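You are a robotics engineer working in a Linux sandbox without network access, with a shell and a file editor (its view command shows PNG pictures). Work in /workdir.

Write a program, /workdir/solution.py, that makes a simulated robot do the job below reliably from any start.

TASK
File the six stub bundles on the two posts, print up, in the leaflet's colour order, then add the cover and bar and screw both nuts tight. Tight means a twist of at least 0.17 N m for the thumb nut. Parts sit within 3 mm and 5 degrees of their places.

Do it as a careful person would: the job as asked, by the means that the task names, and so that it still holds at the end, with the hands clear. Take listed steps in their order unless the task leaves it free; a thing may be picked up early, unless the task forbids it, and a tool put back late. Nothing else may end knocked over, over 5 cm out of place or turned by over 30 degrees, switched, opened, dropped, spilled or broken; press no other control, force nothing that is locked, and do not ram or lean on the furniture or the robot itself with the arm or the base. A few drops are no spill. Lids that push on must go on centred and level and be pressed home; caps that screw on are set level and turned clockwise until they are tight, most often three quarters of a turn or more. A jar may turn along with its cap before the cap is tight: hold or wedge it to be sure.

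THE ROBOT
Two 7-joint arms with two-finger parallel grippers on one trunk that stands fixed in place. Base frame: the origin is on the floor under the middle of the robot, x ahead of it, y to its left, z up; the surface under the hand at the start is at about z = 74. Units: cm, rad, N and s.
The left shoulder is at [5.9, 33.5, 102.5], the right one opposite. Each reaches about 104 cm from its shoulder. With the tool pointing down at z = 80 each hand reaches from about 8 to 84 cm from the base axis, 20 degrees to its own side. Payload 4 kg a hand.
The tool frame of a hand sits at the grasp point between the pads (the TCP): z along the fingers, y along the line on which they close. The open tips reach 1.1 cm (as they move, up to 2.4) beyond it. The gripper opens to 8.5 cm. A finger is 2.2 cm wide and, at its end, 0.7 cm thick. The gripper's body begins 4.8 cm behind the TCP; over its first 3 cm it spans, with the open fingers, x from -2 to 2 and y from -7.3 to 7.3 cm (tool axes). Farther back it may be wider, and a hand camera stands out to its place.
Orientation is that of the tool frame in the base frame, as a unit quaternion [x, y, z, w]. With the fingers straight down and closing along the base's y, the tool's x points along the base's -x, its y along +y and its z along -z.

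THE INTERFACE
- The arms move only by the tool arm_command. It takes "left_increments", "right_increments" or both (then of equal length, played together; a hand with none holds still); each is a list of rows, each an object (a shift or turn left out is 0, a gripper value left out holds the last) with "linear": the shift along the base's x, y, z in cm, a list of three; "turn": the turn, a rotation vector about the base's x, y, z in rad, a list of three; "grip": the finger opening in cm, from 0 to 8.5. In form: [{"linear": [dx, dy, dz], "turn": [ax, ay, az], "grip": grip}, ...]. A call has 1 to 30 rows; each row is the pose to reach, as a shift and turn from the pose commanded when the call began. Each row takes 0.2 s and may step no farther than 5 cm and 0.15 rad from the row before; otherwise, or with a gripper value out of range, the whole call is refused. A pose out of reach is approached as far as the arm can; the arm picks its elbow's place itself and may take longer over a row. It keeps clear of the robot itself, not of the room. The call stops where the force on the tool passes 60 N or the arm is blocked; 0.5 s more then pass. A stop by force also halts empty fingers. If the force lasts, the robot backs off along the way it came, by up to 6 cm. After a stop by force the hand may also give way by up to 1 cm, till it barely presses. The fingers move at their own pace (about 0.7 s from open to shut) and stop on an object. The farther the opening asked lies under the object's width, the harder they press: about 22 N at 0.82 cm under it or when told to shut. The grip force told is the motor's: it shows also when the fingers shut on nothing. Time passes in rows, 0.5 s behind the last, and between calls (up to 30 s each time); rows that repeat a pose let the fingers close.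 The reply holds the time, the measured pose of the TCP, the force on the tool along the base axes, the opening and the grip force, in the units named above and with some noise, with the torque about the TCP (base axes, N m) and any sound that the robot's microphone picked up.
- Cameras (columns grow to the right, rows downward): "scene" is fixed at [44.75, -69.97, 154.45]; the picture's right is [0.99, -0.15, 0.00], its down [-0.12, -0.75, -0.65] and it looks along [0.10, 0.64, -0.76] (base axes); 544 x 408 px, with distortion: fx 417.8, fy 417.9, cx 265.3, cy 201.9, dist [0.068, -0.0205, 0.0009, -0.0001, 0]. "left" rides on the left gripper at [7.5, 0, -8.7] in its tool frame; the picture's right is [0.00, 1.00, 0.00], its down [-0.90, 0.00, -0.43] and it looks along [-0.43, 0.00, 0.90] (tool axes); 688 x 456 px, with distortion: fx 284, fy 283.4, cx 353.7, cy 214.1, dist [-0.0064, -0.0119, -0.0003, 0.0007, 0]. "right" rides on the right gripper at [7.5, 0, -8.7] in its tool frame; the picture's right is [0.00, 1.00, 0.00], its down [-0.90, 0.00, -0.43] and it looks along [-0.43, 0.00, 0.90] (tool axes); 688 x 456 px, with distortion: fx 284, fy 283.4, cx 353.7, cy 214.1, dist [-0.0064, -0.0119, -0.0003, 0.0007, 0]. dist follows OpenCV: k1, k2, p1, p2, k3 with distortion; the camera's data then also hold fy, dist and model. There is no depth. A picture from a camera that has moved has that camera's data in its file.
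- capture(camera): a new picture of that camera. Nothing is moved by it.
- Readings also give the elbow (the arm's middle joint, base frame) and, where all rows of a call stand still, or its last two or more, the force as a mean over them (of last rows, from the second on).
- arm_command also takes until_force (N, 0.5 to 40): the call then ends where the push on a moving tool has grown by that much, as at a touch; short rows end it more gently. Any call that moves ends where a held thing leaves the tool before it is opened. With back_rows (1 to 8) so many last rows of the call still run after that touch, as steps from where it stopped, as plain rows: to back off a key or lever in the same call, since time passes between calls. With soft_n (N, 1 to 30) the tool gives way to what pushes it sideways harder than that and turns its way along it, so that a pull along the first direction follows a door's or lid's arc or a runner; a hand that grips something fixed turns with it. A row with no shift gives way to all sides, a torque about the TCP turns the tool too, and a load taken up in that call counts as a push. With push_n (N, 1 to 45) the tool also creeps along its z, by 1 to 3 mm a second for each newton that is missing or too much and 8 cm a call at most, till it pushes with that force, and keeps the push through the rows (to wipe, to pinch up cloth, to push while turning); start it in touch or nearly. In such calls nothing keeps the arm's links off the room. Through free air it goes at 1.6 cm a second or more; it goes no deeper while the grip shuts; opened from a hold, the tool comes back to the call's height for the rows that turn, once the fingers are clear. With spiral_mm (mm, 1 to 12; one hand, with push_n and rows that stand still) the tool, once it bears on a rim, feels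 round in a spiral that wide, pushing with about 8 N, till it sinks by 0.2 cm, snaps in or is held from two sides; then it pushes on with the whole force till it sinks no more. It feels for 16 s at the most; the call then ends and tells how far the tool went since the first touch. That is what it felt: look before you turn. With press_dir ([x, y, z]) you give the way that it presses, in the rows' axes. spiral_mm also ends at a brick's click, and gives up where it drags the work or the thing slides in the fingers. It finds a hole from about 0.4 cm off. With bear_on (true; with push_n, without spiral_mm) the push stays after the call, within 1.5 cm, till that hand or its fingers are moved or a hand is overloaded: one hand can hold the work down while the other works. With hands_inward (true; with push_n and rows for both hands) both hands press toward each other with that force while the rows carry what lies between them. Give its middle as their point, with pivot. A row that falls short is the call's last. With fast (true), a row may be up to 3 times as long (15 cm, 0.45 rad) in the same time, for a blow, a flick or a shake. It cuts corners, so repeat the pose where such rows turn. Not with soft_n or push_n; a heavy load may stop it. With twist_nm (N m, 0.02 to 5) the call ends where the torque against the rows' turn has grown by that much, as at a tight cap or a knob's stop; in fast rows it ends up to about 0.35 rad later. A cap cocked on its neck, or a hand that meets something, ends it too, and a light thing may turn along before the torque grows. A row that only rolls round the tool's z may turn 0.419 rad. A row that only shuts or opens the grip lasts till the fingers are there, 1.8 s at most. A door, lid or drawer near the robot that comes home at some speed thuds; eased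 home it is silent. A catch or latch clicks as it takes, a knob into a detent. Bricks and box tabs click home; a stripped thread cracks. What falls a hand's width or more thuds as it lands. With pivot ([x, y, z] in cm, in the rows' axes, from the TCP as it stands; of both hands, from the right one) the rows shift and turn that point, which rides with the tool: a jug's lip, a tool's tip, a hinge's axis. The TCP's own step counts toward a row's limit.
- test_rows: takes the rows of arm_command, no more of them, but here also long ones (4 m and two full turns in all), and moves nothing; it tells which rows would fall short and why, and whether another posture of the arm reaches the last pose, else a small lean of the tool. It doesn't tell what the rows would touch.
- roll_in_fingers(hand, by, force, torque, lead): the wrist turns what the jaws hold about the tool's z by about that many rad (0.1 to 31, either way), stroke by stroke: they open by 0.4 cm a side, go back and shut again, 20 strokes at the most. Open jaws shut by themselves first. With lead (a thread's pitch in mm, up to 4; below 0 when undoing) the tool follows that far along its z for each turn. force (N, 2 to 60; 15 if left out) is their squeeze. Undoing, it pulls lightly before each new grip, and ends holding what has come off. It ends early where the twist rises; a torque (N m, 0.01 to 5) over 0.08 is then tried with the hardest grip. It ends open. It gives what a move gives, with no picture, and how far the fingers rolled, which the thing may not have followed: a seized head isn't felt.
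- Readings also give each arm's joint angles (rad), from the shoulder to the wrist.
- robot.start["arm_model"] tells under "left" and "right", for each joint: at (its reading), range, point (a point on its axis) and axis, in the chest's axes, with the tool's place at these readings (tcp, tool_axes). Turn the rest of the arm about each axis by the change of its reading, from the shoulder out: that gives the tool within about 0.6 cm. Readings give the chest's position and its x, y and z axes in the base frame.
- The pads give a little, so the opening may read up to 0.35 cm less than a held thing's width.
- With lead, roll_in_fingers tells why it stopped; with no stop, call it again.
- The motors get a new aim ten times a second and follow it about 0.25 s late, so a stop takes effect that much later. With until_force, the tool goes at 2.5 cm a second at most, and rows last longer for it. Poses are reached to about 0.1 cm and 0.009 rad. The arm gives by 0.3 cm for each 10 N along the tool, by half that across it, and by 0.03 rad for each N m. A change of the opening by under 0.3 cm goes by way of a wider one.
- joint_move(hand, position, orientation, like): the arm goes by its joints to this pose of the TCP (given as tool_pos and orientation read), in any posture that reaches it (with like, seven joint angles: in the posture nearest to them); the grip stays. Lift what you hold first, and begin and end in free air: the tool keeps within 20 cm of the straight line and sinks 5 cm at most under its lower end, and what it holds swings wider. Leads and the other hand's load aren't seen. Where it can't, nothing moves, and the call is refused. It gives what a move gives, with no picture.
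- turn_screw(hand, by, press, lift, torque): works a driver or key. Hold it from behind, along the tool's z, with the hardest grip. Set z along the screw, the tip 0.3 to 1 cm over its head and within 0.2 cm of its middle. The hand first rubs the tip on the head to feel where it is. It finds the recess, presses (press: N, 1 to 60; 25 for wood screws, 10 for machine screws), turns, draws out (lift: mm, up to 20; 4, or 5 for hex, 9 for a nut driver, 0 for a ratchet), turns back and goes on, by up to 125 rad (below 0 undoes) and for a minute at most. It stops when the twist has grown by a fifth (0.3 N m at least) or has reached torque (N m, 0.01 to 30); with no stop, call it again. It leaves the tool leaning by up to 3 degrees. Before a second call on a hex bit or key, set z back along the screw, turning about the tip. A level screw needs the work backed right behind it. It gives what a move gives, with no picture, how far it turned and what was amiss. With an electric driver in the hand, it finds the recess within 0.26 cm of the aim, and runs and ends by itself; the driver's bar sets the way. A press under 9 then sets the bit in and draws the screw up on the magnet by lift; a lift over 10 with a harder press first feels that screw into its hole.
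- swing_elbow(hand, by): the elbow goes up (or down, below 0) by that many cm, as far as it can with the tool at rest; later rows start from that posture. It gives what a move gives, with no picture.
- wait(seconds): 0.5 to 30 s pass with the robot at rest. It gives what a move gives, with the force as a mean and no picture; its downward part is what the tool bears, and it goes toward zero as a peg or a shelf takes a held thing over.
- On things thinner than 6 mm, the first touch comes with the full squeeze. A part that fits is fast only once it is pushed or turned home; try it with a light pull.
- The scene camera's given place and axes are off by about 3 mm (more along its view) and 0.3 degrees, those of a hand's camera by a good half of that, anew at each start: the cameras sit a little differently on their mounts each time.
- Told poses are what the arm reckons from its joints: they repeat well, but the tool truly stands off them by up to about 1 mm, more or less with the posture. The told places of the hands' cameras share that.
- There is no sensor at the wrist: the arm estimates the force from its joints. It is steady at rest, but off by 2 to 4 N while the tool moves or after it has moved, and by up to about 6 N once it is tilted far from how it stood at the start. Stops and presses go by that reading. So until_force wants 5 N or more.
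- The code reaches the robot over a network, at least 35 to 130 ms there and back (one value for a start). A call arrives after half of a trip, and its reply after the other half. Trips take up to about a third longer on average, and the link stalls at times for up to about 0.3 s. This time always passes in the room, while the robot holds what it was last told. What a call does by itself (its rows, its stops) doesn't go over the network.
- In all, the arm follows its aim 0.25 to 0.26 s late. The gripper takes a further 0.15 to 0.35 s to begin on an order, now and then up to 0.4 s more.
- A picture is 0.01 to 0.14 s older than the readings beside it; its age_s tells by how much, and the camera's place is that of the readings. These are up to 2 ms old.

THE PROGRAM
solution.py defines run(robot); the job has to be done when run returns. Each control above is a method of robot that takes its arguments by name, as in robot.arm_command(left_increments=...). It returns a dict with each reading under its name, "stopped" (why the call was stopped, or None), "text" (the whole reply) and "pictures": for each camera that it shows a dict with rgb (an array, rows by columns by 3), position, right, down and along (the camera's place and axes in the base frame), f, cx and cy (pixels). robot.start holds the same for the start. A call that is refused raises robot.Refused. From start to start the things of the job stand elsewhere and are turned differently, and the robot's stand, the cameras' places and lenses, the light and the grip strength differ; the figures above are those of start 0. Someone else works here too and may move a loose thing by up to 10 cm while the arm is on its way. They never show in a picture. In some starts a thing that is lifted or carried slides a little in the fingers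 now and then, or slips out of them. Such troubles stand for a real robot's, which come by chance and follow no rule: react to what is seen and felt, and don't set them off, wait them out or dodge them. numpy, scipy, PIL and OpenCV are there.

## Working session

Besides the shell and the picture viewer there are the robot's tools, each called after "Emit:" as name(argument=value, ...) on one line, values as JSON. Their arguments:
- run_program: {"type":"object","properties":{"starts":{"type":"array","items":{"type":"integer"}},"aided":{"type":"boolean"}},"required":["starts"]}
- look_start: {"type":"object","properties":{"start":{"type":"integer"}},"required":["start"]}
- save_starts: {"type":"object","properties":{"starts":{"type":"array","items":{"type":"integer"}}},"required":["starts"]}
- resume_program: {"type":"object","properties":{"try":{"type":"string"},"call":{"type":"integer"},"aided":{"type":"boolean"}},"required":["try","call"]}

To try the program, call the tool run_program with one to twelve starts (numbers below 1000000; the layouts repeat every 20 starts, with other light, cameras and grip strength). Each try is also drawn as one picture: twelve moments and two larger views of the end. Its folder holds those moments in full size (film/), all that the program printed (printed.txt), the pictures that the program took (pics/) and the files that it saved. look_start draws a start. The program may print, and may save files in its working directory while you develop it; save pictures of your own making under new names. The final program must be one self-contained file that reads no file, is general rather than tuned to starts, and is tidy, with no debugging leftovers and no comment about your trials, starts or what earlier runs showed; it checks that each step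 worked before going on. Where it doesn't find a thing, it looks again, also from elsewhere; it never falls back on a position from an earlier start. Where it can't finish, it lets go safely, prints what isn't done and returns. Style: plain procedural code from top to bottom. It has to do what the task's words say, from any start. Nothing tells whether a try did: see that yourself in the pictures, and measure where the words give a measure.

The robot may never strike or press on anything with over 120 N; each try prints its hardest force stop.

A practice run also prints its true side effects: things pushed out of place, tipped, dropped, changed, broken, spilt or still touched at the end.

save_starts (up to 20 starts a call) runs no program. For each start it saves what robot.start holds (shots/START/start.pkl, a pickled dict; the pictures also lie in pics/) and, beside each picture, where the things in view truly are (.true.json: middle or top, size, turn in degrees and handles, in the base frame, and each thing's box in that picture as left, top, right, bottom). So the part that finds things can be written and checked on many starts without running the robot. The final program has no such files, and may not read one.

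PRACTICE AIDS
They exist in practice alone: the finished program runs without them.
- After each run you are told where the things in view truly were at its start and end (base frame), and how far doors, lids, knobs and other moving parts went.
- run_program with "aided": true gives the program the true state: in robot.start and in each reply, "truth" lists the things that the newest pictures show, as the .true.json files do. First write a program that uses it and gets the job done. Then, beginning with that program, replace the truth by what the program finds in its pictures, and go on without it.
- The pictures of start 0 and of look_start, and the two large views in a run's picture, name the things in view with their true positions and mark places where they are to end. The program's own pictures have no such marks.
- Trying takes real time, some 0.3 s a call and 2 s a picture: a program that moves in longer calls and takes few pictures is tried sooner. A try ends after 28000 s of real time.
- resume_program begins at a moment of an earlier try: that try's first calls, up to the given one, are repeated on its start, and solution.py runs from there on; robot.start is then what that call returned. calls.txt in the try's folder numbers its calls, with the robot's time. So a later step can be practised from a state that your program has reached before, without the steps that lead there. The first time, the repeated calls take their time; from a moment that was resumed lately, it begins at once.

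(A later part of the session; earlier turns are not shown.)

```bash
cd /workdir/dev; cat s0_head.py s1_*.py
```

```text
"""File six stub bundles on a two-post file, add the cover and the bar, and screw both nuts tight.

The hands' cameras read the leaflet and find the parts by fitting their outlines to the pictures. Each part
is measured in the fingers, lowered onto the posts by feel, and looked at before the next one is fetched.
A part that is lost or moved on the way is searched for and taken anew.

Lengths are in cm. A pose is a 4 x 4 matrix in the base frame. The frame of a part lies in the middle
of its top face, with x along the part and y toward its holes.
"""
import itertools
import re

import cv2
import numpy as np
from scipy.optimize import least_squares
from scipy.spatial.transform import Rotation

# The parts: length, width, thickness, and the middles of their holes.
SIZE = {"bundle": (15.0, 5.6, 0.9), "cover": (15.4, 5.8, 0.3), "bar": (11.0, 1.6, 0.5),
        "nut": (2.45, 2.45, 1.4), "file": (18.0, 8.5, 1.4), "leaflet": (42.0, 30.0, 0.4)}
POSTS = [(-3.5, 1.6), (3.5, 1.6)]
HOLES = {"bundle": POSTS, "cover": POSTS, "bar": [(-3.5, 0.0), (3.5, 0.0)], "nut": [(0.0, 0.0)], "file": []}
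POST_HEIGHT, POST_RADIUS = 7.4, 0.25
NUT_COLLAR_HEIGHT = 0.4
REST_HEIGHT = 1.2
LEAFLET_CELL, LEAFLET_SLOPE = (10.2, 8.8), np.radians(60)
THREAD_START, THREAD_PITCH_MM = 6.6, 0.8
ASKED_TORQUE, ENOUGH_TORQUE = 0.3, 0.24

BUNDLES = ["blue", "green", "orange", "pink", "purple", "yellow"]
PARTS = BUNDLES + ["cover", "bar", "first nut", "second nut"]

# Hue and its tolerance in degrees, and least saturation, with the table taken as grey.
COLOUR = {"blue": (211, 22, 0.27), "green": (127, 35, 0.16), "orange": (27, 12, 0.38), "pink": (330, 24, 0.1),
          "purple": (270, 22, 0.18), "yellow": (54, 12, 0.38), "cover": (2, 14, 0.33), "nut": (47, 19, 0.25)}

# The robot.
UP = np.array([0.0, 0.0, 1.0])
DOWN = np.diag([-1.0, 1.0, -1.0])
SIDE = {"left": 1.0, "right": -1.0}
OTHER = {"left": "right", "right": "left"}
UPPER_ARM, FOREARM, WRIST_TO_TOOL = 42.08, 31.44, 30.95
WRIST_REACH = (27.0, 72.8)
ROUGH_TABLE_HEIGHT = 74.0


class Trouble(Exception):
    """A step did not work."""


# ---------------------------------------------------------------- geometry

def turn(vector):
    return Rotation.from_rotvec(np.array(vector, float)).as_matrix()


def turn_of(matrix):
    return Rotation.from_matrix(matrix[:3, :3]).as_rotvec()


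def frame(position=(0, 0, 0), rotation=None):
    pose = np.eye(4)
    pose[:3, 3] = position
    if rotation is not None:
        pose[:3, :3] = rotation
    return pose


def flat(x=0.0, y=0.0, z=0.0, yaw=0.0):
    return frame((x, y, z), turn(UP * yaw))


def raised(pose, height):
    return frame(UP * height) @ pose


def inverse(pose):
    return np.linalg.inv(pose)


def apply(pose, points):
    """Points moved by one pose, or by each of a stack of poses."""
    moved = np.asarray(points, float) @ np.swapaxes(pose[..., :3, :3], -1, -2)
    return moved + (pose[:, None, :3, 3] if pose.ndim == 3 else pose[:3, 3])


def nudged(pose, changes):
    """The pose after a shift and turn along its own axes, or after each of several."""
    changes = np.asarray(changes, float)
    steps = np.zeros(changes.shape[:-1] + (4, 4))
    steps[..., :3, :3], steps[..., :3, 3], steps[..., 3, 3] = turn(changes[..., 3:]), changes[..., :3], 1
    return pose @ steps


def length(vectors):
    return np.linalg.norm(vectors, axis=-1)


def unit(vectors):
    return vectors / np.maximum(length(vectors), 1e-9)[..., None]


def wrap(angle):
    return (angle + np.pi) % (2 * np.pi) - np.pi


def yaw_of(pose):
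    return np.arctan2(pose[1, 0], pose[0, 0])


def tilt_of(pose):
    return np.arccos(np.clip(pose[2, 2], -1, 1))


def apart(first, second):
    """The distance and the angle between two poses."""
    return length(first[:3, 3] - second[:3, 3]), length(turn_of(inverse(first) @ second))


def halfway(first, second):
    step = inverse(first) @ second
    return nudged(first, np.r_[step[:3, 3], turn_of(step)] / 2)


def span(half, step):
    """Values from -half to half, about a step apart, with 0 among them."""
    count = int(round(half / step))
    return np.arange(-count, count + 1) * half / max(count, 1)


def lattice(*axes):
    return np.stack(np.meshgrid(*axes, indexing="ij"), -1).reshape(-1, len(axes)).astype(float)


def box(pose, size):
    """A box, as its middle and half sizes, whose top face lies at the pose."""
    return pose @ flat(z=-size[2] / 2), np.array(size) / 2


def box_distance(solid, points):
    beyond = np.abs(apply(inverse(solid[0]), points)) - solid[1]
    return length(np.maximum(beyond, 0)) + np.minimum(beyond.max(-1), 0)


def box_hides(solid, eye, points):
    """Whether the box lies between the eye and each of the points."""
    eye, points = apply(inverse(solid[0]), eye), apply(inverse(solid[0]), points)
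    way = points - eye + 1e-9
    first, second = (-solid[1] - eye) / way, (solid[1] - eye) / way
    enters, leaves = np.minimum(first, second).max(-1), np.maximum(first, second).min(-1)
    return (enters < leaves) & (enters < 1) & (leaves > 0)


def kind_of(name):
    return "bundle" if name in BUNDLES else name.split()[-1]


def face_of(kind, step):
    """Points that cover a part's top face."""
    return lattice(span(SIZE[kind][0] / 2, step), span(SIZE[kind][1] / 2, step), [0])


def tool(job, hand):
    now = job["now"]
    return frame(now[hand + "_tool_pos"], Rotation.from_quat(now[hand + "_orientation"]).as_matrix())


def tip_reach(opening):
    """How far the finger tips stand beyond the tool point at this opening."""
    return np.interp(opening, [0, 1.6, 3.25, 4.5, 5.65, 7.05, 8.5], [2.39, 2.39, 2.3, 2.15, 1.94, 1.59, 1.09])


# ---------------------------------------------------------------- pictures

def camera_pose(view):
    return nudged(view["tool"] @ view["mount"], view["correction"][:6])


def project(view, points):
    """The pixels at which points of the base frame show."""
    lens, (zoom, shift_u, shift_v) = view["lens"], view["correction"][6:]
    local = apply(inverse(camera_pose(view)), points)
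    depth = np.maximum(local[..., 2], 0.05)
    x, y = local[..., 0] / depth, local[..., 1] / depth
    k1, k2, p1, p2, k3 = lens["dist"]
    r2 = np.minimum(x * x + y * y, 2.6)
    gain = 1 + r2 * (k1 + r2 * (k2 + r2 * k3)) + 2 * (p2 * x + p1 * y)
    return np.stack([lens["f"] * (1 + zoom) * (x * gain + p2 * r2) + lens["cx"] + shift_u,
                     lens["fy"] * (1 + zoom) * (y * gain + p1 * r2) + lens["cy"] + shift_v], -1)


def sample(image, pixels):
    columns = np.clip(pixels[..., 0] + 0.5, 0, image.shape[1] - 1).astype(int)
    rows = np.clip(pixels[..., 1] + 0.5, 0, image.shape[0] - 1).astype(int)
    return image[rows, columns]


def gripper_mask(view, opening):
    """The pixels that the hand's own gripper covers, and the rim of the picture."""
    mask = np.ones(view["rgb"].shape[:2], np.uint8)
    mask[3:-3, 3:-3] = 0
    pad, tip = opening / 2, tip_reach(opening)
    hulls = [[(1.1, pad, tip), (1.1, pad + 0.8, tip), (1.1, pad, tip - 3.9), (0.8, pad + 1.9, tip - 3.9)],
             [(1.95, pad - 0.1, tip - 4.5), (1.95, pad + 1.2, tip - 4.5), (1.35, pad + 2.9, tip - 4.6),
              (1.95, pad / 3 + 0.6, -6.2), (1.35, 7.0, -7.0)],
             [(2.0, 0, -5.45), (2.0, 1.5, -5.45), (2.0, 0, -8.0), (2.0, 4.5, -8.0)]]
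    for hull, side in itertools.product(hulls, (-1, 1)):
        corners = [(front * x, side * y, z) for x, y, z in hull for front in (-1, 1)]
        pixels = project(view, apply(view["tool"], corners))
        cv2.fillConvexPoly(mask, cv2.convexHull(pixels.round().astype(np.int32)), 1)
    return cv2.dilate(mask, np.ones((5, 5), np.uint8)) > 0


def edge_directions(image):
    """Cosine and sine of twice the edge's direction at each pixel; near 0 where there is no edge."""
    gx, gy = cv2.Sobel(image, -1, 1, 0) / 8, cv2.Sobel(image, -1, 0, 1) / 8
    xx, yy, xy = (gx * gx).mean(2), (gy * gy).mean(2), (gx * gy).mean(2)
    return np.dstack([yy - xx, -2 * xy]) / (xx + yy + 6.0)[..., None]


def make_view(job, hand, picture):
    """A picture with its camera, its edge directions and its colours."""
    rgb = picture["rgb"].astype(np.float32)
    view = {"rgb": cv2.GaussianBlur(rgb, (0, 0), 0.7), "lens": picture, "tool": tool(job, hand),
            "mount": job["mount"][hand], "correction": job["correction"][hand], "solids": []}
    view["masked"] = gripper_mask(view, job["now"][hand + "_width"])

    smooth = cv2.GaussianBlur(rgb, (0, 0), 1.3)
    view["edges"] = edge_directions(smooth)

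    pixels = project(view, lattice(np.arange(25, 90, 0.5), span(55, 0.5), [job["table"]]))
    table = sample(smooth, pixels[~sample(view["masked"], pixels)]) + 1
    if len(table) < 100:
        table = smooth[::8, ::8].reshape(-1, 3) + 1
    tints = unit(table)
    grey = np.median(table[length(tints - np.median(tints, 0)).argsort()[:len(table) // 2]], 0)
    view["hsv"] = cv2.cvtColor((view["rgb"] + 1) / grey, cv2.COLOR_RGB2HSV)
    return view


def told_camera_pose(picture):
    axes = np.array([picture["right"], picture["down"], picture["along"]]).T
    return frame(picture["position"], Rotation.from_matrix(axes).as_matrix())


def look(job, hand):
    return make_view(job, hand, job["robot"].capture(camera=hand)["pictures"][hand])


def visible(view, points):
    seen = ~sample(view["masked"], project(view, points))
    for solid in view["solids"]:
        seen &= ~box_hides(solid, camera_pose(view)[:3, 3], points)
    return seen


def likeness(view, name):
    """How well each pixel suits the surface of the part, from 0 to 1."""
    hue, saturation, value = cv2.split(view["hsv"])
    if name == "file":
        return np.clip((0.95 - value) / 0.5, 0, 1) * (saturation < 0.3)
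    if name == "bar":
        return (saturation < 0.27).astype(np.float32)
    middle, tolerance, least = COLOUR[name.split()[-1]]
    glare = kind_of(name) == "nut" and (view["rgb"][..., :2].min(2) > 205) & (value > 1.2)
    return ((np.abs((hue - middle + 180) % 360 - 180) < tolerance) & (saturation > least) | glare).astype(np.float32)


# ---------------------------------------------------------------- fitting outlines to pictures

def circle(middle, radius, count):
    """An outline is a list of rows: a point, and the counter-clockwise direction of the edge there."""
    angles = np.arange(count) * 2 * np.pi / count
    cos, sin, zero = np.cos(angles), np.sin(angles), np.zeros(count)
    return np.stack([middle[0] + radius * cos, middle[1] + radius * sin, zero, -sin, cos, zero], 1)


def rim(kind, grown=0.0):
    """The outline of a part's top face."""
    a, b = SIZE[kind][0] / 2 + grown, SIZE[kind][1] / 2 + grown
    if kind == "nut":
        return circle((0, 0), a, 36)
    z = -0.1 if kind == "file" else 0.0
    sides = [(x, s * b, z, -s, 0, 0) for s in (-1, 1) for x in np.linspace(0.4 - a, a - 0.4, 22)]
    ends = [(s * a, y, z, 0, s, 0) for s in (-1, 1) for y in np.linspace(0.3 - b, b - 0.3, 12)]
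    return np.array(sides + ends, float)


def outline(kind):
    radius = 0.275 if kind == "nut" else 0.325
    return np.vstack([rim(kind)] + [circle(hole, radius, 12) for hole in HOLES[kind]])


def in_picture(view, model, pose):
    """The pixels of an outline and its directions there."""
    pixels = project(view, apply(pose, model[:, :3]))
    return pixels, unit(project(view, apply(pose, model[:, :3] + 0.01 * model[:, 3:])) - pixels)


def edge_match(view, model, poses):
    """For each pose and each point of the outline, how well an edge of the picture runs along it there."""
    pixels, along = in_picture(view, model, poses)
    edges = sample(view["edges"], pixels)
    match = edges[..., 0] * (along[..., 0] ** 2 - along[..., 1] ** 2) + edges[..., 1] * 2 * along.prod(-1)
    return np.where(sample(view["masked"], pixels), 0.4, match)


def best_match(view, model, poses):
    return poses[edge_match(view, model[::2], poses).mean(1).argmax()]


def find_edges(view, model, pose, reach):
    """For each point of an outline: the edge's pixel within reach, its normal, and a weight."""
    pixels, along = in_picture(view, model, pose)
    across = along[:, ::-1] * [1, -1]
    steps = np.arange(-reach - 1.0, reach + 1.01, 0.25)
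    profile = 0
    for aside in (-1.2, 0.0, 1.2):
        where = ((pixels + aside * along)[:, None] + steps[:, None] * across[:, None]).astype(np.float32)
        profile = profile + cv2.remap(view["rgb"], where[..., 0], where[..., 1], cv2.INTER_CUBIC) / 3
    slope = np.sqrt(((profile[:, 4:] - profile[:, :-4]) ** 2).mean(2))
    peaks = np.where((slope[:, 1:-1] >= slope[:, :-2]) & (slope[:, 1:-1] >= slope[:, 2:]), slope[:, 1:-1], 0)
    rows, best = np.arange(len(model)), (peaks * np.exp(-0.5 * (steps[3:-3] / reach) ** 2)).argmax(1)
    before, top, after = (slope[rows, best + i] for i in range(3))
    offset = steps[3:-3][best] + 0.125 * np.clip((after - before) / np.maximum(2 * top - before - after, 1e-6), -1, 1)
    weight = np.clip((peaks[rows, best] - 2.0) / 5.0, 0, 1) * visible(view, apply(pose, model[:, :3]))
    return pixels + offset[:, None] * across, across, weight


def edge_errors(view, model, pose, edges):
    return ((project(view, apply(pose, model[:, :3])) - edges[0]) * edges[1]).sum(-1)


def trust(view, model, pose):
    """Weights that are low where a side face shows beside the edge and may be taken for it."""
    toward_eye = unit(apply(inverse(pose), camera_pose(view)[:3, 3]) - model[:, :3])
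    return np.where((np.cross(model[:, 3:], UP) * toward_eye).sum(1) > 0.02, 0.3, 1.0)


def refine(views, model, start, doubt, expected=None):
    """The pose that fits the edges in the views, and the share of the outline that bears it out.

    doubt tells how far each of the six coordinates may be from the expected pose.
    """
    expected = start if expected is None else expected
    offset = inverse(expected) @ start
    change, stiffness = np.r_[offset[:3, 3], turn_of(offset)], np.diag(1 / np.square(doubt))
    trusted = np.hstack([trust(view, model, start) for view in views])
    for reach in (4.0, 2.5, 1.5):
        found = [find_edges(view, model, nudged(expected, change), reach) for view in views]
        strength = np.hstack([edges[2] for edges in found])
        for _ in range(4):
            poses = nudged(expected, change + np.eye(7, 6, -1) * 1e-4)
            errors = np.hstack([edge_errors(view, model, poses, edges) for view, edges in zip(views, found)])
            slopes, errors = (errors[1:] - errors[0]) / 1e-4, errors[0]
            weight = strength * trusted / (1 + (errors / (0.3 * reach)) ** 2)
            change = change - np.linalg.solve((slopes * weight) @ slopes.T + stiffness,
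                                              (slopes * weight) @ errors + stiffness @ change)
    pose = nudged(expected, change)
    seen = sum(visible(view, apply(pose, model[:, :3])).sum() for view in views)
    return pose, ((np.abs(errors) < 1.0) & (strength > 0.15)).sum() / max(seen, 0.45 * len(errors))


def mean_over(view, image, pose, points):
    """The mean of an image over the visible ones of a part's points; 0 if none is visible."""
< truncated lines 366-401 >
...ttice(span(room, step), span(room, step), [0], [0], [0], yaws)
    eye = camera_pose(view)[:3, 3]
    sight = (guess[:3, 3] - eye) / (guess[2, 3] - eye[2])
    pose = best_match(view, rim(kind), np.vstack([nudged(frame(sight * h) @ guess, changes) for h in heights]))
    doubt = [1.0, 1.0, 0.25, 0.005, 0.005, 0.2]
    if kind in ("bundle", "cover"):
        pose = refine([view], rim(kind), pose, doubt)[0]
        pose = max(pose, pose @ flat(yaw=np.pi), key=lambda way: marks(view, kind, way))
    pose, support = refine([view], model, pose, doubt)
    mouths = [pose, raised(pose, NUT_COLLAR_HEIGHT)] if kind == "nut" else [pose]
    marked = np.clip(max(marks(view, kind, mouth) for mouth in mouths) / 0.2, 0, 1)
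    return pose, support * marked * np.clip(colour_match(view, name, pose, 0.5 * (kind != "bar")) / 0.7, 0, 1)


def level_below(view, height, cell):
    """A grid of points at this height, in rows along x, that covers the table below the camera."""
    eye = camera_pose(view)[:3, 3]
    xs, ys = np.arange(15, 102, cell), eye[1] + span(1.2 * (eye[2] - height), cell)
    return lattice(xs, ys, [height]).reshape(len(xs), len(ys), 3).swapaxes(0, 1)


def likely_places(view, name, height, count):
    """Rough poses at which the part's top face may lie at this height, by its colour and outline."""
    kind, cell = kind_of(name), 0.25 if kind_of(name) in ("bar", "nut") else 0.5
    points = level_below(view, height, cell)
    pixels, seen = project(view, points), visible(view, points)
    colour = cv2.GaussianBlur(sample(likeness(view, name), pixels) * seen, (0, 0), 0.8)
    if colour.sum() * cell ** 2 < 0.3 * SIZE[kind][0] * SIZE[kind][1]:
        return []
    edges = edge_directions(cv2.GaussianBlur(sample(view["rgb"], pixels), (0, 0), 0.8) * 0.12 / cell)
    edges = edges * seen[..., None]
    model, half = rim(kind), int((np.hypot(*SIZE[kind][:2]) / 2 + 2) / cell)
    yaws = [0.0] if kind == "nut" else np.arange(0, np.pi, cell / 3.5)
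    responses = np.zeros((len(yaws),) + colour.shape, np.float32)
    for response, yaw in zip(responses, yaws):
        twice = 2 * (np.arctan2(model[:, 4], model[:, 3]) + yaw)
        probes = [(colour, rim(kind, -0.5), 1.0), (colour, rim(kind, 1.0), 0.0 if kind == "bar" else -1.0),
                  (edges[..., 0], model, np.cos(twice)), (edges[..., 1], model, np.sin(twice))]
        for image, where, weight in probes[:2] if kind in ("bundle", "cover") else probes:
            template = np.zeros((2 * half + 1, 2 * half + 1), np.float32)
            cells = (apply(flat(yaw=yaw), where[:, :3]) / cell).round().astype(int) + half
            np.add.at(template, (cells[:, 1], cells[:, 0]), weight / len(where))
            response += cv2.filter2D(image, -1, template, borderType=cv2.BORDER_CONSTANT)
    best, places = responses.max(0), []
    while len(places) < count and best.max() > 0.3:
        at = np.unravel_index(best.argmax(), best.shape)
        places.append(flat(*points[at], yaws[responses[:, at[0], at[1]].argmax()]))
        best[length(points - points[at]) < 2.0] = 0
    return places


# ---------------------------------------------------------------- parts that lie askew

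def corners_of(kind):
    a, b, thickness = SIZE[kind]
    if kind == "nut":
        depths = NUT_COLLAR_HEIGHT / 2, thickness - NUT_COLLAR_HEIGHT / 2
        return np.vstack([circle((0, 0), a / 2, 12)[:, :3] - UP * depth for depth in depths])
    return lattice([-a / 2, a / 2], [-b / 2, b / 2], [0, -thickness])


def other_face(kind, pose):
    return pose @ frame(-UP * SIZE[kind][2], DOWN)


def height_over(supports, points):
    """For each set of points, its least height over the boxes that stand beneath it."""
    heights = []
    for middle, half in supports:
        local = apply(inverse(middle), points)
        heights.append(np.where((np.abs(local[..., :2]) < half[:2] - 0.4).all(-1), local[..., 2] - half[2], 99))
    return np.min(heights, (0, -1))


def search(kind, misfit, eye, ground, yaws, supports):
    """The resting pose with the least misfit near the line from the eye to a point of the ground, and that misfit."""
    random, count, (a, b, thickness) = np.random.default_rng(0), len(yaws), SIZE[kind]
    body = np.vstack([corners_of(kind), lattice(span(a * 0.35, 1.3), [-0.35 * b, 0.35 * b], [-thickness])])
    supports = [solid for solid in supports if box_distance(solid, ground) < a / 2 + 6]
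    sight = (eye - ground) / (eye - ground)[2]
    pitches = random.uniform(-0.9, 0.9, count) * random.choice([0, 0.5, 1], count)
    rolls = random.choice([0, 0, np.pi / 2], count) + random.normal(0, 0.07 * b, count)
    poses = np.repeat(frame(ground)[None], count, 0)
    poses[:, :3, :3] = Rotation.from_euler("ZYX", np.c_[yaws, pitches, rolls]).as_matrix()
    poses[:, :3, 3] += poses[:, :3, 0] * random.normal(0, a / 10, (count, 1)) + poses[:, :3, 2] * thickness / 2
    poses[:, :3, 3] -= sight * height_over(supports, apply(poses, body))[:, None]
    for scale in 0.9 ** np.arange(28):
        gaps = height_over(supports, apply(poses, body))
        misfits = misfit(poses) + 0.5 * np.clip(-gaps - 0.2, 0, None) + 0.05 * np.clip(gaps - 0.2, 0, 2)
        best = poses[misfits.argsort()[:20]]
        steps = random.normal(size=(300, 7)) * (random.random((300, 7)) < 0.4) * scale
        poses = nudged(np.repeat(best, 15, 0), steps[:, :6] * [0.6, 0.4, 0.4, 0.8 / b, 1.5 / a, 0.8 / a])
        poses[:, :3, 3] += sight * steps[:, 6:]
        poses = np.vstack([best, poses])
    return max(best[0], other_face(kind, best[0]), key=lambda pose: pose[2, 2]), misfits.min()


def patches(view, name):
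    """The borders of the picture's patches of the part's colour."""
    mask = (likeness(view, name) * ~view["masked"]).astype(np.uint8)
    mask = cv2.morphologyEx(cv2.medianBlur(mask, 3), cv2.MORPH_CLOSE, np.ones((7, 7), np.uint8))
    borders = cv2.findContours(mask, cv2.RETR_EXTERNAL, cv2.CHAIN_APPROX_NONE)[0]
    return [border[:, 0] for border in borders if cv2.contourArea(border) > 25 * SIZE[kind_of(name)][0]]


def coloured_fits(views, name, table, supports):
    """Poses at which the part's silhouette fills patches of its colour in all the views, each with its misfit."""
    kind, ways = kind_of(name), circle((0, 0), 1, 24)[:, :2].T
    ground = lattice(np.arange(15, 102, 0.5), span(65, 0.5), [table + 0.3])
    views = [(view, patches(view, name)) for view in views]
    eye, ground_pixels = camera_pose(views[0][0])[:3, 3], project(views[0][0], ground)
    for patch in sorted(views[0][1], key=len)[::-1][:8]:
        off = length(ground_pixels - patch.mean(0))
        middle = ground[off.argmin()]
        sight = middle + np.linspace(0, 7, 8)[:, None] * (eye - middle) / (eye - middle)[2]
        seen = [(view, min(found, key=lambda other: length(other.mean(0) - project(view, sight)).min()
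                           + 20 * abs(np.log(len(other) / len(patch)))))
                for view, found in views if found and not sample(view["masked"], project(view, sight[1]))]
        if off.min() > 10 or len(seen) < 2:
            continue

        def misfit(poses):
            corners, total = apply(poses, corners_of(kind)), 0
            for view, border in seen:
                errors = (project(view, corners) @ ways).max(1) - (border @ ways).max(0)
                total += np.log1p((errors / 2.5) ** 2).mean(1)
            return total / len(seen)

        yield search(kind, misfit, eye, middle, span(np.pi / 2, 0.002), supports)


def hole_pairs(view, height):
    """Rough poses of the bar, seen as if at this height, from the clearest pairs of small dark spots."""
    points = level_below(view, height, 0.15)
    value = sample(view["hsv"][..., 2] * ~view["masked"], project(view, points)) + 0.05
    darkness = 1 - value / cv2.erode(value, cv2.circle(np.zeros((9, 9), np.uint8), (4, 4), 4, 1))
    darkness *= sample(likeness(view, "bar"), project(view, points + [0.5, 0, 0]))
    spots, pairs = [], []
    while len(spots) < 25 and darkness.max() > 0.2:
        spot = points[np.unravel_index(darkness.argmax(), darkness.shape)]
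        pairs += [((spot + other) / 2, other - spot) for other in spots if 4.5 < length(other - spot) < 11]
        spots.append(spot)
        darkness[length(points - spot) < 1.0] = 0
    return [flat(*middle, np.arctan2(way[1], way[0])) for middle, way in pairs[:4]]


def bar_fits(views, name, table, supports):
    """Poses at which the views show the edges and the holes of the bar, each with its misfit."""
    top, thickness = rim(name)[::2], SIZE[name][2]
    model = np.vstack([top, top - [0, 0, thickness, 0, 0, 0]])
    faces = np.repeat([UP, -UP], len(top), 0), np.cross(model[:, 3:], UP)
    halves = np.array([model[:, 0] < 0, model[:, 0] > 0], float).T
    spots = np.array([(x + step, y, 0) for step in (0, -0.8, 0.8) for x, y in HOLES[name]])

    def misfit(poses):
        scores, sightings = 0, 0
        for view in views:
            eye = apply(inverse(poses), camera_pose(view)[None, :3, 3])
            shown = np.any([((eye - model[:, :3]) * normals).sum(-1) > 0 for normals in faces], 0)
            points = apply(poses, spots - UP * thickness * (eye[..., 2:] < 0))
            _, saturation, value = np.moveaxis(sample(view["hsv"], project(view, np.split(points, 3, 1))), -1, 0)
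            holes = np.clip(2.5 * (1 - value[0] / value[1:].min(0)), 0, 1) * (saturation[1:] < 0.5).mean(0)
            edges = (edge_match(view, model, poses) * shown) @ halves / np.maximum(shown @ halves, 1)
            seen = visible(view, points[:, :2] + 0.2 * UP)
            scores += np.array([edges * (saturation[1:] < 0.27).mean(0), holes]) * seen
            sightings += seen
        edges, holes = scores / np.maximum(sightings, 2)
        return 1 - 0.6 * edges.mean(1) - 0.4 * holes.min(1) + 0.1 * np.abs(poses[:, 2, 1] * poses[:, 2, 2])

    eye = camera_pose(views[0])[:3, 3]
    for guess in hole_pairs(views[0], table + thickness) + likely_places(views[0], name, table + thickness, 4):
        pose, least = search(name, misfit, eye, guess[:3, 3], yaw_of(guess) + span(0.05, 0.0001), supports)
        # Edges without holes will do only on bare table, since the other things have straight edges too.
        alone = all(box_distance(solid, [*pose[:2, 3], table]) > 3.5 for solid in supports[1:])
        if least < 0.4 or (alone and pose[2, 3] < table + 2.5):
            yield pose, least


# ---------------------------------------------------------------- the file and the leaflet

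def stack_height(stack):
    return sum(SIZE[kind_of(name)][2] for name in stack if kind_of(name) != "nut")


def plates_of(stack):
    return [name for name in stack if kind_of(name) in ("bundle", "cover")]


def file_outline(job, view, pose):
    """The edges of the base and the flanks of the bare posts that this camera sees past the stack."""
    eye = apply(inverse(pose), camera_pose(view)[:3, 3])
    base, pile = rim("file"), stack_height(plates_of(job["stack"]))
    model = [base, base[trust(view, base, pose) < 1] - [0, 0, SIZE["file"][2] - 0.2, 0, 0, 0]]
    for x, y in [place for post, place in enumerate(POSTS) if post not in job["nutted"]]:
        aside = POST_RADIUS * unit(np.cross(UP, [x, y, 0] - eye))
        heights = np.linspace(POST_HEIGHT - 0.35, stack_height(job["stack"]) + 0.3, 8)
        model.append([np.r_[[x, y, z] + side * aside, UP] for side in (-1, 1) for z in heights])
    model = np.vstack(model)
    return model[~box_hides(box(flat(z=pile), (15.6, 6.0, pile)), eye, model[:, :3])]


def fit_file(job, view, guess, room):
    """The pose of the file near the guess, and the belief in it from 0 to 1.

    The stack has play on the posts, so its top is left out of the last, fine fit while a post is bare.
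    """
    plates = plates_of(job["stack"])
    top = [rim(kind_of(name)) + [0, 0, stack_height(plates), 0, 0, 0] for name in plates[-1:]]
    model = np.vstack([file_outline(job, view, guess)] + top * (1 + len(job["nutted"])))
    step = np.clip(length(camera_pose(view)[:3, 3] - guess[:3, 3]) / 140, 0.12, 0.3)
    changes = lattice(span(room, step), span(room, step), [0], [0], [0], span(room / 9, step / 8))
    pose, support = max((refine([view], model, start, [1.0, 1.0, 0.05, 0.001, 0.001, 0.2])
                         for start in (guess, best_match(view, model, nudged(guess, changes)))), key=lambda fit: fit[1])
    if len(job["nutted"]) < len(POSTS):
        pose = refine([view], file_outline(job, view, pose), pose, [0.1, 0.1, 0.03, 0.001, 0.001, 0.015])[0]
    return pose, support


def post_support(job, view, pose):
    """The share of the bare posts' flanks that show as edges."""
    model = file_outline(job, view, pose)
    model = model[model[:, 5] == 1]
    edges = find_edges(view, model, pose, 1.5)
    return float(np.mean(edges[2] * (np.abs(edge_errors(view, model, pose, edges)) < 1.5)))


def read_leaflet(view, table):
    """The leaflet's pose and the colours of its steps 2 to 7; None if it can't be read."""
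    darkest = view["rgb"].min(2) + 1
    paper = cv2.morphologyEx(darkest, cv2.MORPH_CLOSE, np.ones((61, 61), np.uint8))
    ink = cv2.GaussianBlur(np.minimum(1 - darkest / paper, 0.5) * ~view["masked"], (0, 0), 2.5)
    across, up = LEAFLET_CELL
    cells = np.array([((column - 1.5) * across, (1 - row) * up - 1.2, 0) for row in range(3) for column in range(4)])
    drawn = (cells[:, None] + [(-2, 0.8, 0), (2, -0.4, 0), (0, -1.5, 0)]).reshape(-1, 3)
    blank = (cells[:, None] + [(0.5, 3.4, 0), (-3.5, -3.6, 0), (4.3, 1.4, 0)]).reshape(-1, 3)
    best, pose = -1.0, None
    for yaw in span(0.6, 0.05) - np.pi / 2:
        sloped = flat(yaw=yaw) @ frame(rotation=turn([LEAFLET_SLOPE, 0, 0])) @ flat(y=SIZE["leaflet"][1] / 2)
        feet = lattice(np.arange(65, 110, 0.7), span(55, 0.7), [table])
        inked, bare = (sample(ink, project(view, feet[:, None] + apply(sloped, spots))) for spots in (drawn, blank))
        score = inked.mean(1) - bare.mean(1)
        if score.max() > best:
            best, pose = score.max(), frame(feet[score.argmax()]) @ sloped
    changes = lattice(span(1.2, 0.3), span(1.2, 0.3), span(1.2, 0.6), [0], span(0.06, 0.03), span(0.04, 0.02))
    pose = best_match(view, rim("leaflet"), nudged(pose, changes))
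    pose = refine([view], rim("leaflet"), pose, [0.5, 0.5, 0.5, 0.03, 0.03, 0.03])[0]

    white = np.median(sample(view["rgb"], project(view, apply(pose, blank))), 0)
    page = dict(view, hsv=cv2.cvtColor((view["rgb"] + 1) / white, cv2.COLOR_RGB2HSV))
    slab = lattice(span(2.0, 0.4), span(0.4, 0.2), [0])
    slabs = [cell + apply(flat(y=0.25 + 0.18 * step, yaw=-0.3), slab) for step, cell in enumerate(cells[1:7])]
    shares = np.array([[mean_over(page, likeness(page, name), pose, points) for name in BUNDLES] for points in slabs])
    order = [BUNDLES[i] for i in shares.argmax(1)]
    return (pose, order) if sorted(order) == BUNDLES and shares.max(1).min() > 0.3 else None
```

```bash
cd /workdir/dev; sed -n 190,232p s1_vision.py; cat s2_motion.py
```

```text
def mean_over(view, image, pose, points):
    """The mean of an image over the visible ones of a part's points; 0 if none is visible."""
    points = apply(pose, points[:, :3])
    values = sample(image, project(view, points))[visible(view, points)]
    return float(values.mean()) if len(values) else 0.0


def marks(view, kind, pose):
    """How clearly the part's holes, or the cover's white label, show where they belong."""
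    _, saturation, value = cv2.split(view["hsv"])
    label = 0.0
    if kind == "cover":
        value = value * saturation
        label = mean_over(view, saturation < 0.3, pose, lattice(span(3.4, 0.4), [-1.9, -0.4], [0]))
    inside = mean_over(view, value, pose, np.vstack([circle(hole, 0.13, 8) for hole in HOLES[kind]]))
    around = mean_over(view, value, pose, np.vstack([circle(hole, 0.58, 12) for hole in HOLES[kind]]))
    return (around - inside) / max(around, 0.01) + label


def ink_share(view, pose):
    """The share of fine dark strokes where a bundle or the cover has its print."""
    green = view["rgb"][..., 1] + 4
    ink = green < 0.85 * cv2.morphologyEx(green, cv2.MORPH_CLOSE, np.ones((7, 7), np.uint8))
    return mean_over(view, ink, pose, lattice(span(6.4, 0.1), np.arange(-1.7, 0.1, 0.1), [0]))


def colour_match(view, name, pose, beyond=0.0):
    """The share of the part's colour just inside its outline, less so many times the share outside it."""
    kind, like = kind_of(name), likeness(view, name)
    return mean_over(view, like, pose, rim(kind, -0.35)) - beyond * mean_over(view, like, pose, rim(kind, 1.3))


def fit_part(view, name, guess, heights=(0.0,), room=1.0):
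    """The pose of a part that lies near the guess, and the belief in it from 0 to 1."""
    kind, model = kind_of(name), outline(kind_of(name))
    step = np.clip(length(camera_pose(view)[:3, 3] - guess[:3, 3]) / 90, 0.15, 0.3)
    yaws = [0] if kind == "nut" else span(0.12, step / 7)
    changes = lattice(span(room, step), span(room, step), [0], [0], [0], yaws)
    eye = camera_pose(view)[:3, 3]
    sight = (guess[:3, 3] - eye) / (guess[2, 3] - eye[2])
    pose = best_match(view, rim(kind), np.vstack([nudged(frame(sight * h) @ guess, changes) for h in heights]))
# ---------------------------------------------------------------- reach and room

def tool_pose(position, yaw, lean=(0, 0, 0)):
    return frame(position, turn(lean) @ turn(UP * yaw) @ DOWN)


def lean_and_yaw(pose):
    axis = np.cross(-UP, pose[:3, 2])
    lean = unit(axis) * np.arctan2(length(axis), -pose[2, 2])
    return lean, yaw_of(turn(-lean) @ pose[:3, :3] @ DOWN)


def wrist_way(job, hand, pose):
    """From the shoulder to the wrist, with the tool at this pose."""
    return pose[..., :3, 3] - WRIST_TO_TOOL * pose[..., :3, 2] - job["shoulder"][hand]


def bearing(job, hand, point):
    way = point - job["shoulder"][hand]
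    return np.arctan2(way[1], way[0])


def stretch(job, hand, point):
    return length((point - job["shoulder"][hand])[:2])


def wrist_posture(job, hand, pose):
    """With the elbow up: the sine of the wrist's downward bend, and the hand's roll from mid-range."""
    way = wrist_way(job, hand, pose)
    cosine = (way @ way + FOREARM ** 2 - UPPER_ARM ** 2) / (2 * length(way) * FOREARM)
    aside = unit(np.cross(UP, way))
    hinge = np.cross(turn(aside * np.arccos(np.clip(cosine, -1, 1))) @ unit(way), pose[:3, 2])
    return hinge @ aside, np.arctan2(hinge @ pose[:3, 0], -hinge @ pose[:3, 1])


def roll_of(job, hand):
    return -SIDE[hand] * job["now"][hand + "_joint angles"][6]


def reachable(job, hand, pose):
    if not WRIST_REACH[0] < length(wrist_way(job, hand, pose)) <= WRIST_REACH[1]:
        return False
    bend, roll = wrist_posture(job, hand, pose)
    return bend > 0.3 and abs(roll) < 2.85


def within_reach(job, hand, pose, pivot=(0, 0, 2.0)):
    """The pose, leaned outward about a point of the tool by as much as the arm's length calls for."""
    point = apply(pose, pivot)
    for _ in range(250):
        way = wrist_way(job, hand, pose)
        if length(way) <= WRIST_REACH[1]:
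            break
        pose = frame(point, turn(0.004 * unit(np.cross(way, UP)))) @ frame(-point) @ pose
    return pose


def solids_of(job, name):
    pose = job["things"][name]
    if name == "rest":
        rails = [box(pose @ flat(x=x), (1.0, 12.0, REST_HEIGHT)) for x in (-2, 2)]
        return rails + [box(pose @ flat(y=y, z=-0.6), (12.0, 1.0, 0.6)) for y in (-4.3, 4.3)]
    solids = [box(pose, SIZE[kind_of(name)])]
    if name == "file":
        pile = stack_height(job["stack"])
        solids += [box(pose @ flat(z=pile), SIZE["cover"][:2] + (pile + 0.1,))]
        solids += [box(pose @ flat(x, y, POST_HEIGHT), (2.5 if post in job["nutted"] else 0.6,) * 2 + (POST_HEIGHT,))
                   for post, (x, y) in enumerate(POSTS)]
    return solids


def obstacles(job, *left_out):
    return [solid for name in job["things"] if name not in left_out for solid in solids_of(job, name)]


def hand_balls(opening, load=None):
    """Balls (x, y, z, radius), in the tool's frame, that fill the hand, its camera and what it holds."""
    pad, tip = opening / 2, tip_reach(opening)
    half = [(x, pad + 0.35, tip - 0.35 - back, 0.35) for x in (-0.75, 0, 0.75) for back in (0, 0.7, 1.4)]
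    half += [(0, pad + 0.9, tip - 3.0, 1.1), (0, pad + 1.4, tip - 5.2, 1.7), (0, 0.6 * pad + 2.7, -6.5, 2.0),
             (5.5, 2.5, -15, 3.0)]
    balls = half + [(x, -y, z, radius) for x, y, z, radius in half]
    balls += [(0, 0, -8.5, 3.7), (0, 0, -13, 4.8), (0, 0, -19, 4.8), (0, 0, -25, 5.0), (8, 0, -9.9, 3.2),
              (-5, 0, -12, 2.8)]
    if load:
        kind = kind_of(load["name"])
        radius = SIZE[kind][2] / 2
        balls += [(*point, radius) for point in apply(load["held"], rim(kind)[::2, :3] - UP * radius)]
    return np.array(balls)


def finger_tips(opening):
    """The outer corners of the finger tips, in the tool's frame."""
    return lattice([-1.1, 1.1], [-opening / 2 - 0.7, opening / 2 + 0.7], [tip_reach(opening)])


def lowest_of(balls, pose):
    return (apply(pose, balls[:, :3])[:, 2] - balls[:, 3]).min()


def clearance(solids, balls, poses):
    middles = apply(poses, balls[:, :3])
    return min([(box_distance(solid, middles) - balls[:, 3]).min() for solid in solids], default=99.0)


# ---------------------------------------------------------------- moving

def send(job, hand, rows, **options):
    job["now"] = job["robot"].arm_command(**{hand + "_increments": rows}, **options)
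    return job["now"]["stopped"]


def load_of(job, hand):
    return job["load"] if job["load"] and job["load"]["hand"] == hand else None


def holding(job):
    load = job["load"]
    return bool(load) and job["now"][load["hand"] + "_width"] > load["width"] - 0.3


def path(job, hand, corners, step=4.5):
    """Tool poses, a row apart, from the present one through the corners; the hand rolls the way it can."""
    start, poses = tool(job, hand), []
    roll = roll_of(job, hand) + wrap(wrist_posture(job, hand, start)[1] - roll_of(job, hand))
    for goal in corners:
        (lean, yaw), (new_lean, new_yaw) = lean_and_yaw(start), lean_and_yaw(goal)
        way, swing = goal[:3, 3] - start[:3, 3], wrap(new_yaw - yaw)
        if abs(swing) > 0.1 or length(way[:2]) > 3:
            new_roll = wrist_posture(job, hand, goal)[1]
            needed = new_roll - roll + bearing(job, hand, goal[:3, 3]) - bearing(job, hand, start[:3, 3])
            swing, roll = needed + wrap(swing - needed), new_roll
        count = int(max(length(way) / step, (abs(swing) + length(new_lean - lean)) / 0.14)) + 1
        poses += [tool_pose(start[:3, 3] + share * way, yaw + share * swing, lean + share * (new_lean - lean))
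                  for share in np.arange(1, count + 1) / count]
        start = goal
    return poses


def follow(job, hand, poses, grip=None, touch=None):
    """Go through the poses. With touch (N), stop at a touch and tell whether there was one."""
    options = {"until_force": touch} if touch else {}
    for first in range(0, len(poses), 21):
        aim, piece = job["aim"][hand], poses[first:first + 21]
        rows = [{"linear": (pose[:3, 3] - aim[:3, 3]).tolist(), "turn": turn_of(pose @ inverse(aim)).tolist()}
                for pose in piece]
        if grip is not None and first == 0:
            rows[0]["grip"] = float(grip)
        stopped = send(job, hand, rows, **options)
        # Rows count from the commanded pose, which is known only through what was asked and what is measured.
        reached = tool(job, hand)
        distance, angle = apart(piece[-1], reached)
        job["aim"][hand] = reached if stopped or distance > 0.4 or angle > 0.02 else halfway(piece[-1], reached)
        if job["load"] and not holding(job):
            raise Trouble("it left the fingers")
        if stopped and not touch:
            raise Trouble(stopped)
        if stopped:
            return True
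    return False


def move(job, hand, goal, step=4.5, grip=None, touch=None):
    return follow(job, hand, path(job, hand, [goal], step), grip, touch)


def above_everything(job, hand, pose):
    """The pose, raised till the hand and its load would pass over the posts."""
    lowest = lowest_of(hand_balls(4.0, load_of(job, hand)), pose)
    top = job["table"] + SIZE["file"][2] + POST_HEIGHT
    return within_reach(job, hand, raised(pose, max(0.0, top + 1.6 - lowest)))


def travel(job, hand, goal, grip=None):
    """Go to the goal by the first route that keeps clear of the known things, and come to rest."""
    start = tool(job, hand)
    first, last = above_everything(job, hand, start), above_everything(job, hand, goal)
    inward = [frame(-unit(wrist_way(job, hand, pose) * [1, 1, 0]) * 12 + 3 * UP) @ pose for pose in (first, last)]
    solids = obstacles(job, job["load"] and job["load"]["name"])
    balls = hand_balls(max(job["now"][hand + "_width"], grip or 0), load_of(job, hand))
    enough = min(1.5, clearance(solids, balls, np.array([start, goal])) - 0.1)
    routes = [[goal], [first, goal], [last, goal], [first, last, goal], [first, *inward, last, goal]]
    route = max(routes, key=lambda way: min(enough, clearance(solids, balls, np.array(path(job, hand, way, 1.0)))))
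    follow(job, hand, path(job, hand, route) + [goal], grip)
    if apart(tool(job, hand), goal)[0] > 1.0 or apart(tool(job, hand), goal)[1] > 0.06:
        raise Trouble("the %s arm fell short of its goal" % hand)


def centre_on(job, hand, goal):
    """Repeat a small move till the finger tips stand where the goal has them."""
    for _ in range(3):
        follow(job, hand, path(job, hand, [goal], 2.0) + [goal])
        off = apply(tool(job, hand), (0, 0, 2)) - apply(goal, (0, 0, 2))
        if length(off[:2]) < 0.05 and apart(tool(job, hand), goal)[1] < 0.008:
            return


def set_grip(job, hand, opening):
    send(job, hand, [{"grip": float(opening)}])


def rise(job, hand):
    pose = tool(job, hand)
    if apart(pose, above_everything(job, hand, pose))[0] > 0.5:
        follow(job, hand, path(job, hand, [within_reach(job, hand, raised(pose, 1.0)),
                                           above_everything(job, hand, pose)]))


def park(job, hand):
    place = job["shoulder"][hand] + [30, SIDE[hand] * 16, 0]
    if length(tool(job, hand)[:3, 3] - place) > 3:
        rise(job, hand)
        travel(job, hand, tool_pose(place, bearing(job, hand, place) + np.pi + np.clip(roll_of(job, hand), -2.4, 2.4)))


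def take_over(job, hand):
    """Make this hand the working one, with the other out of its way."""
    park(job, OTHER[hand])
    job["hand"] = hand


def feel_down(job, hand, depth):
    """Lower the empty hand till it touches, by this depth at most; gives the height of the finger tips."""
    move(job, hand, raised(tool(job, hand), -depth), step=0.22, touch=7.0)
    return apply(tool(job, hand), finger_tips(job["now"][hand + "_width"]))[:, 2].min()
```

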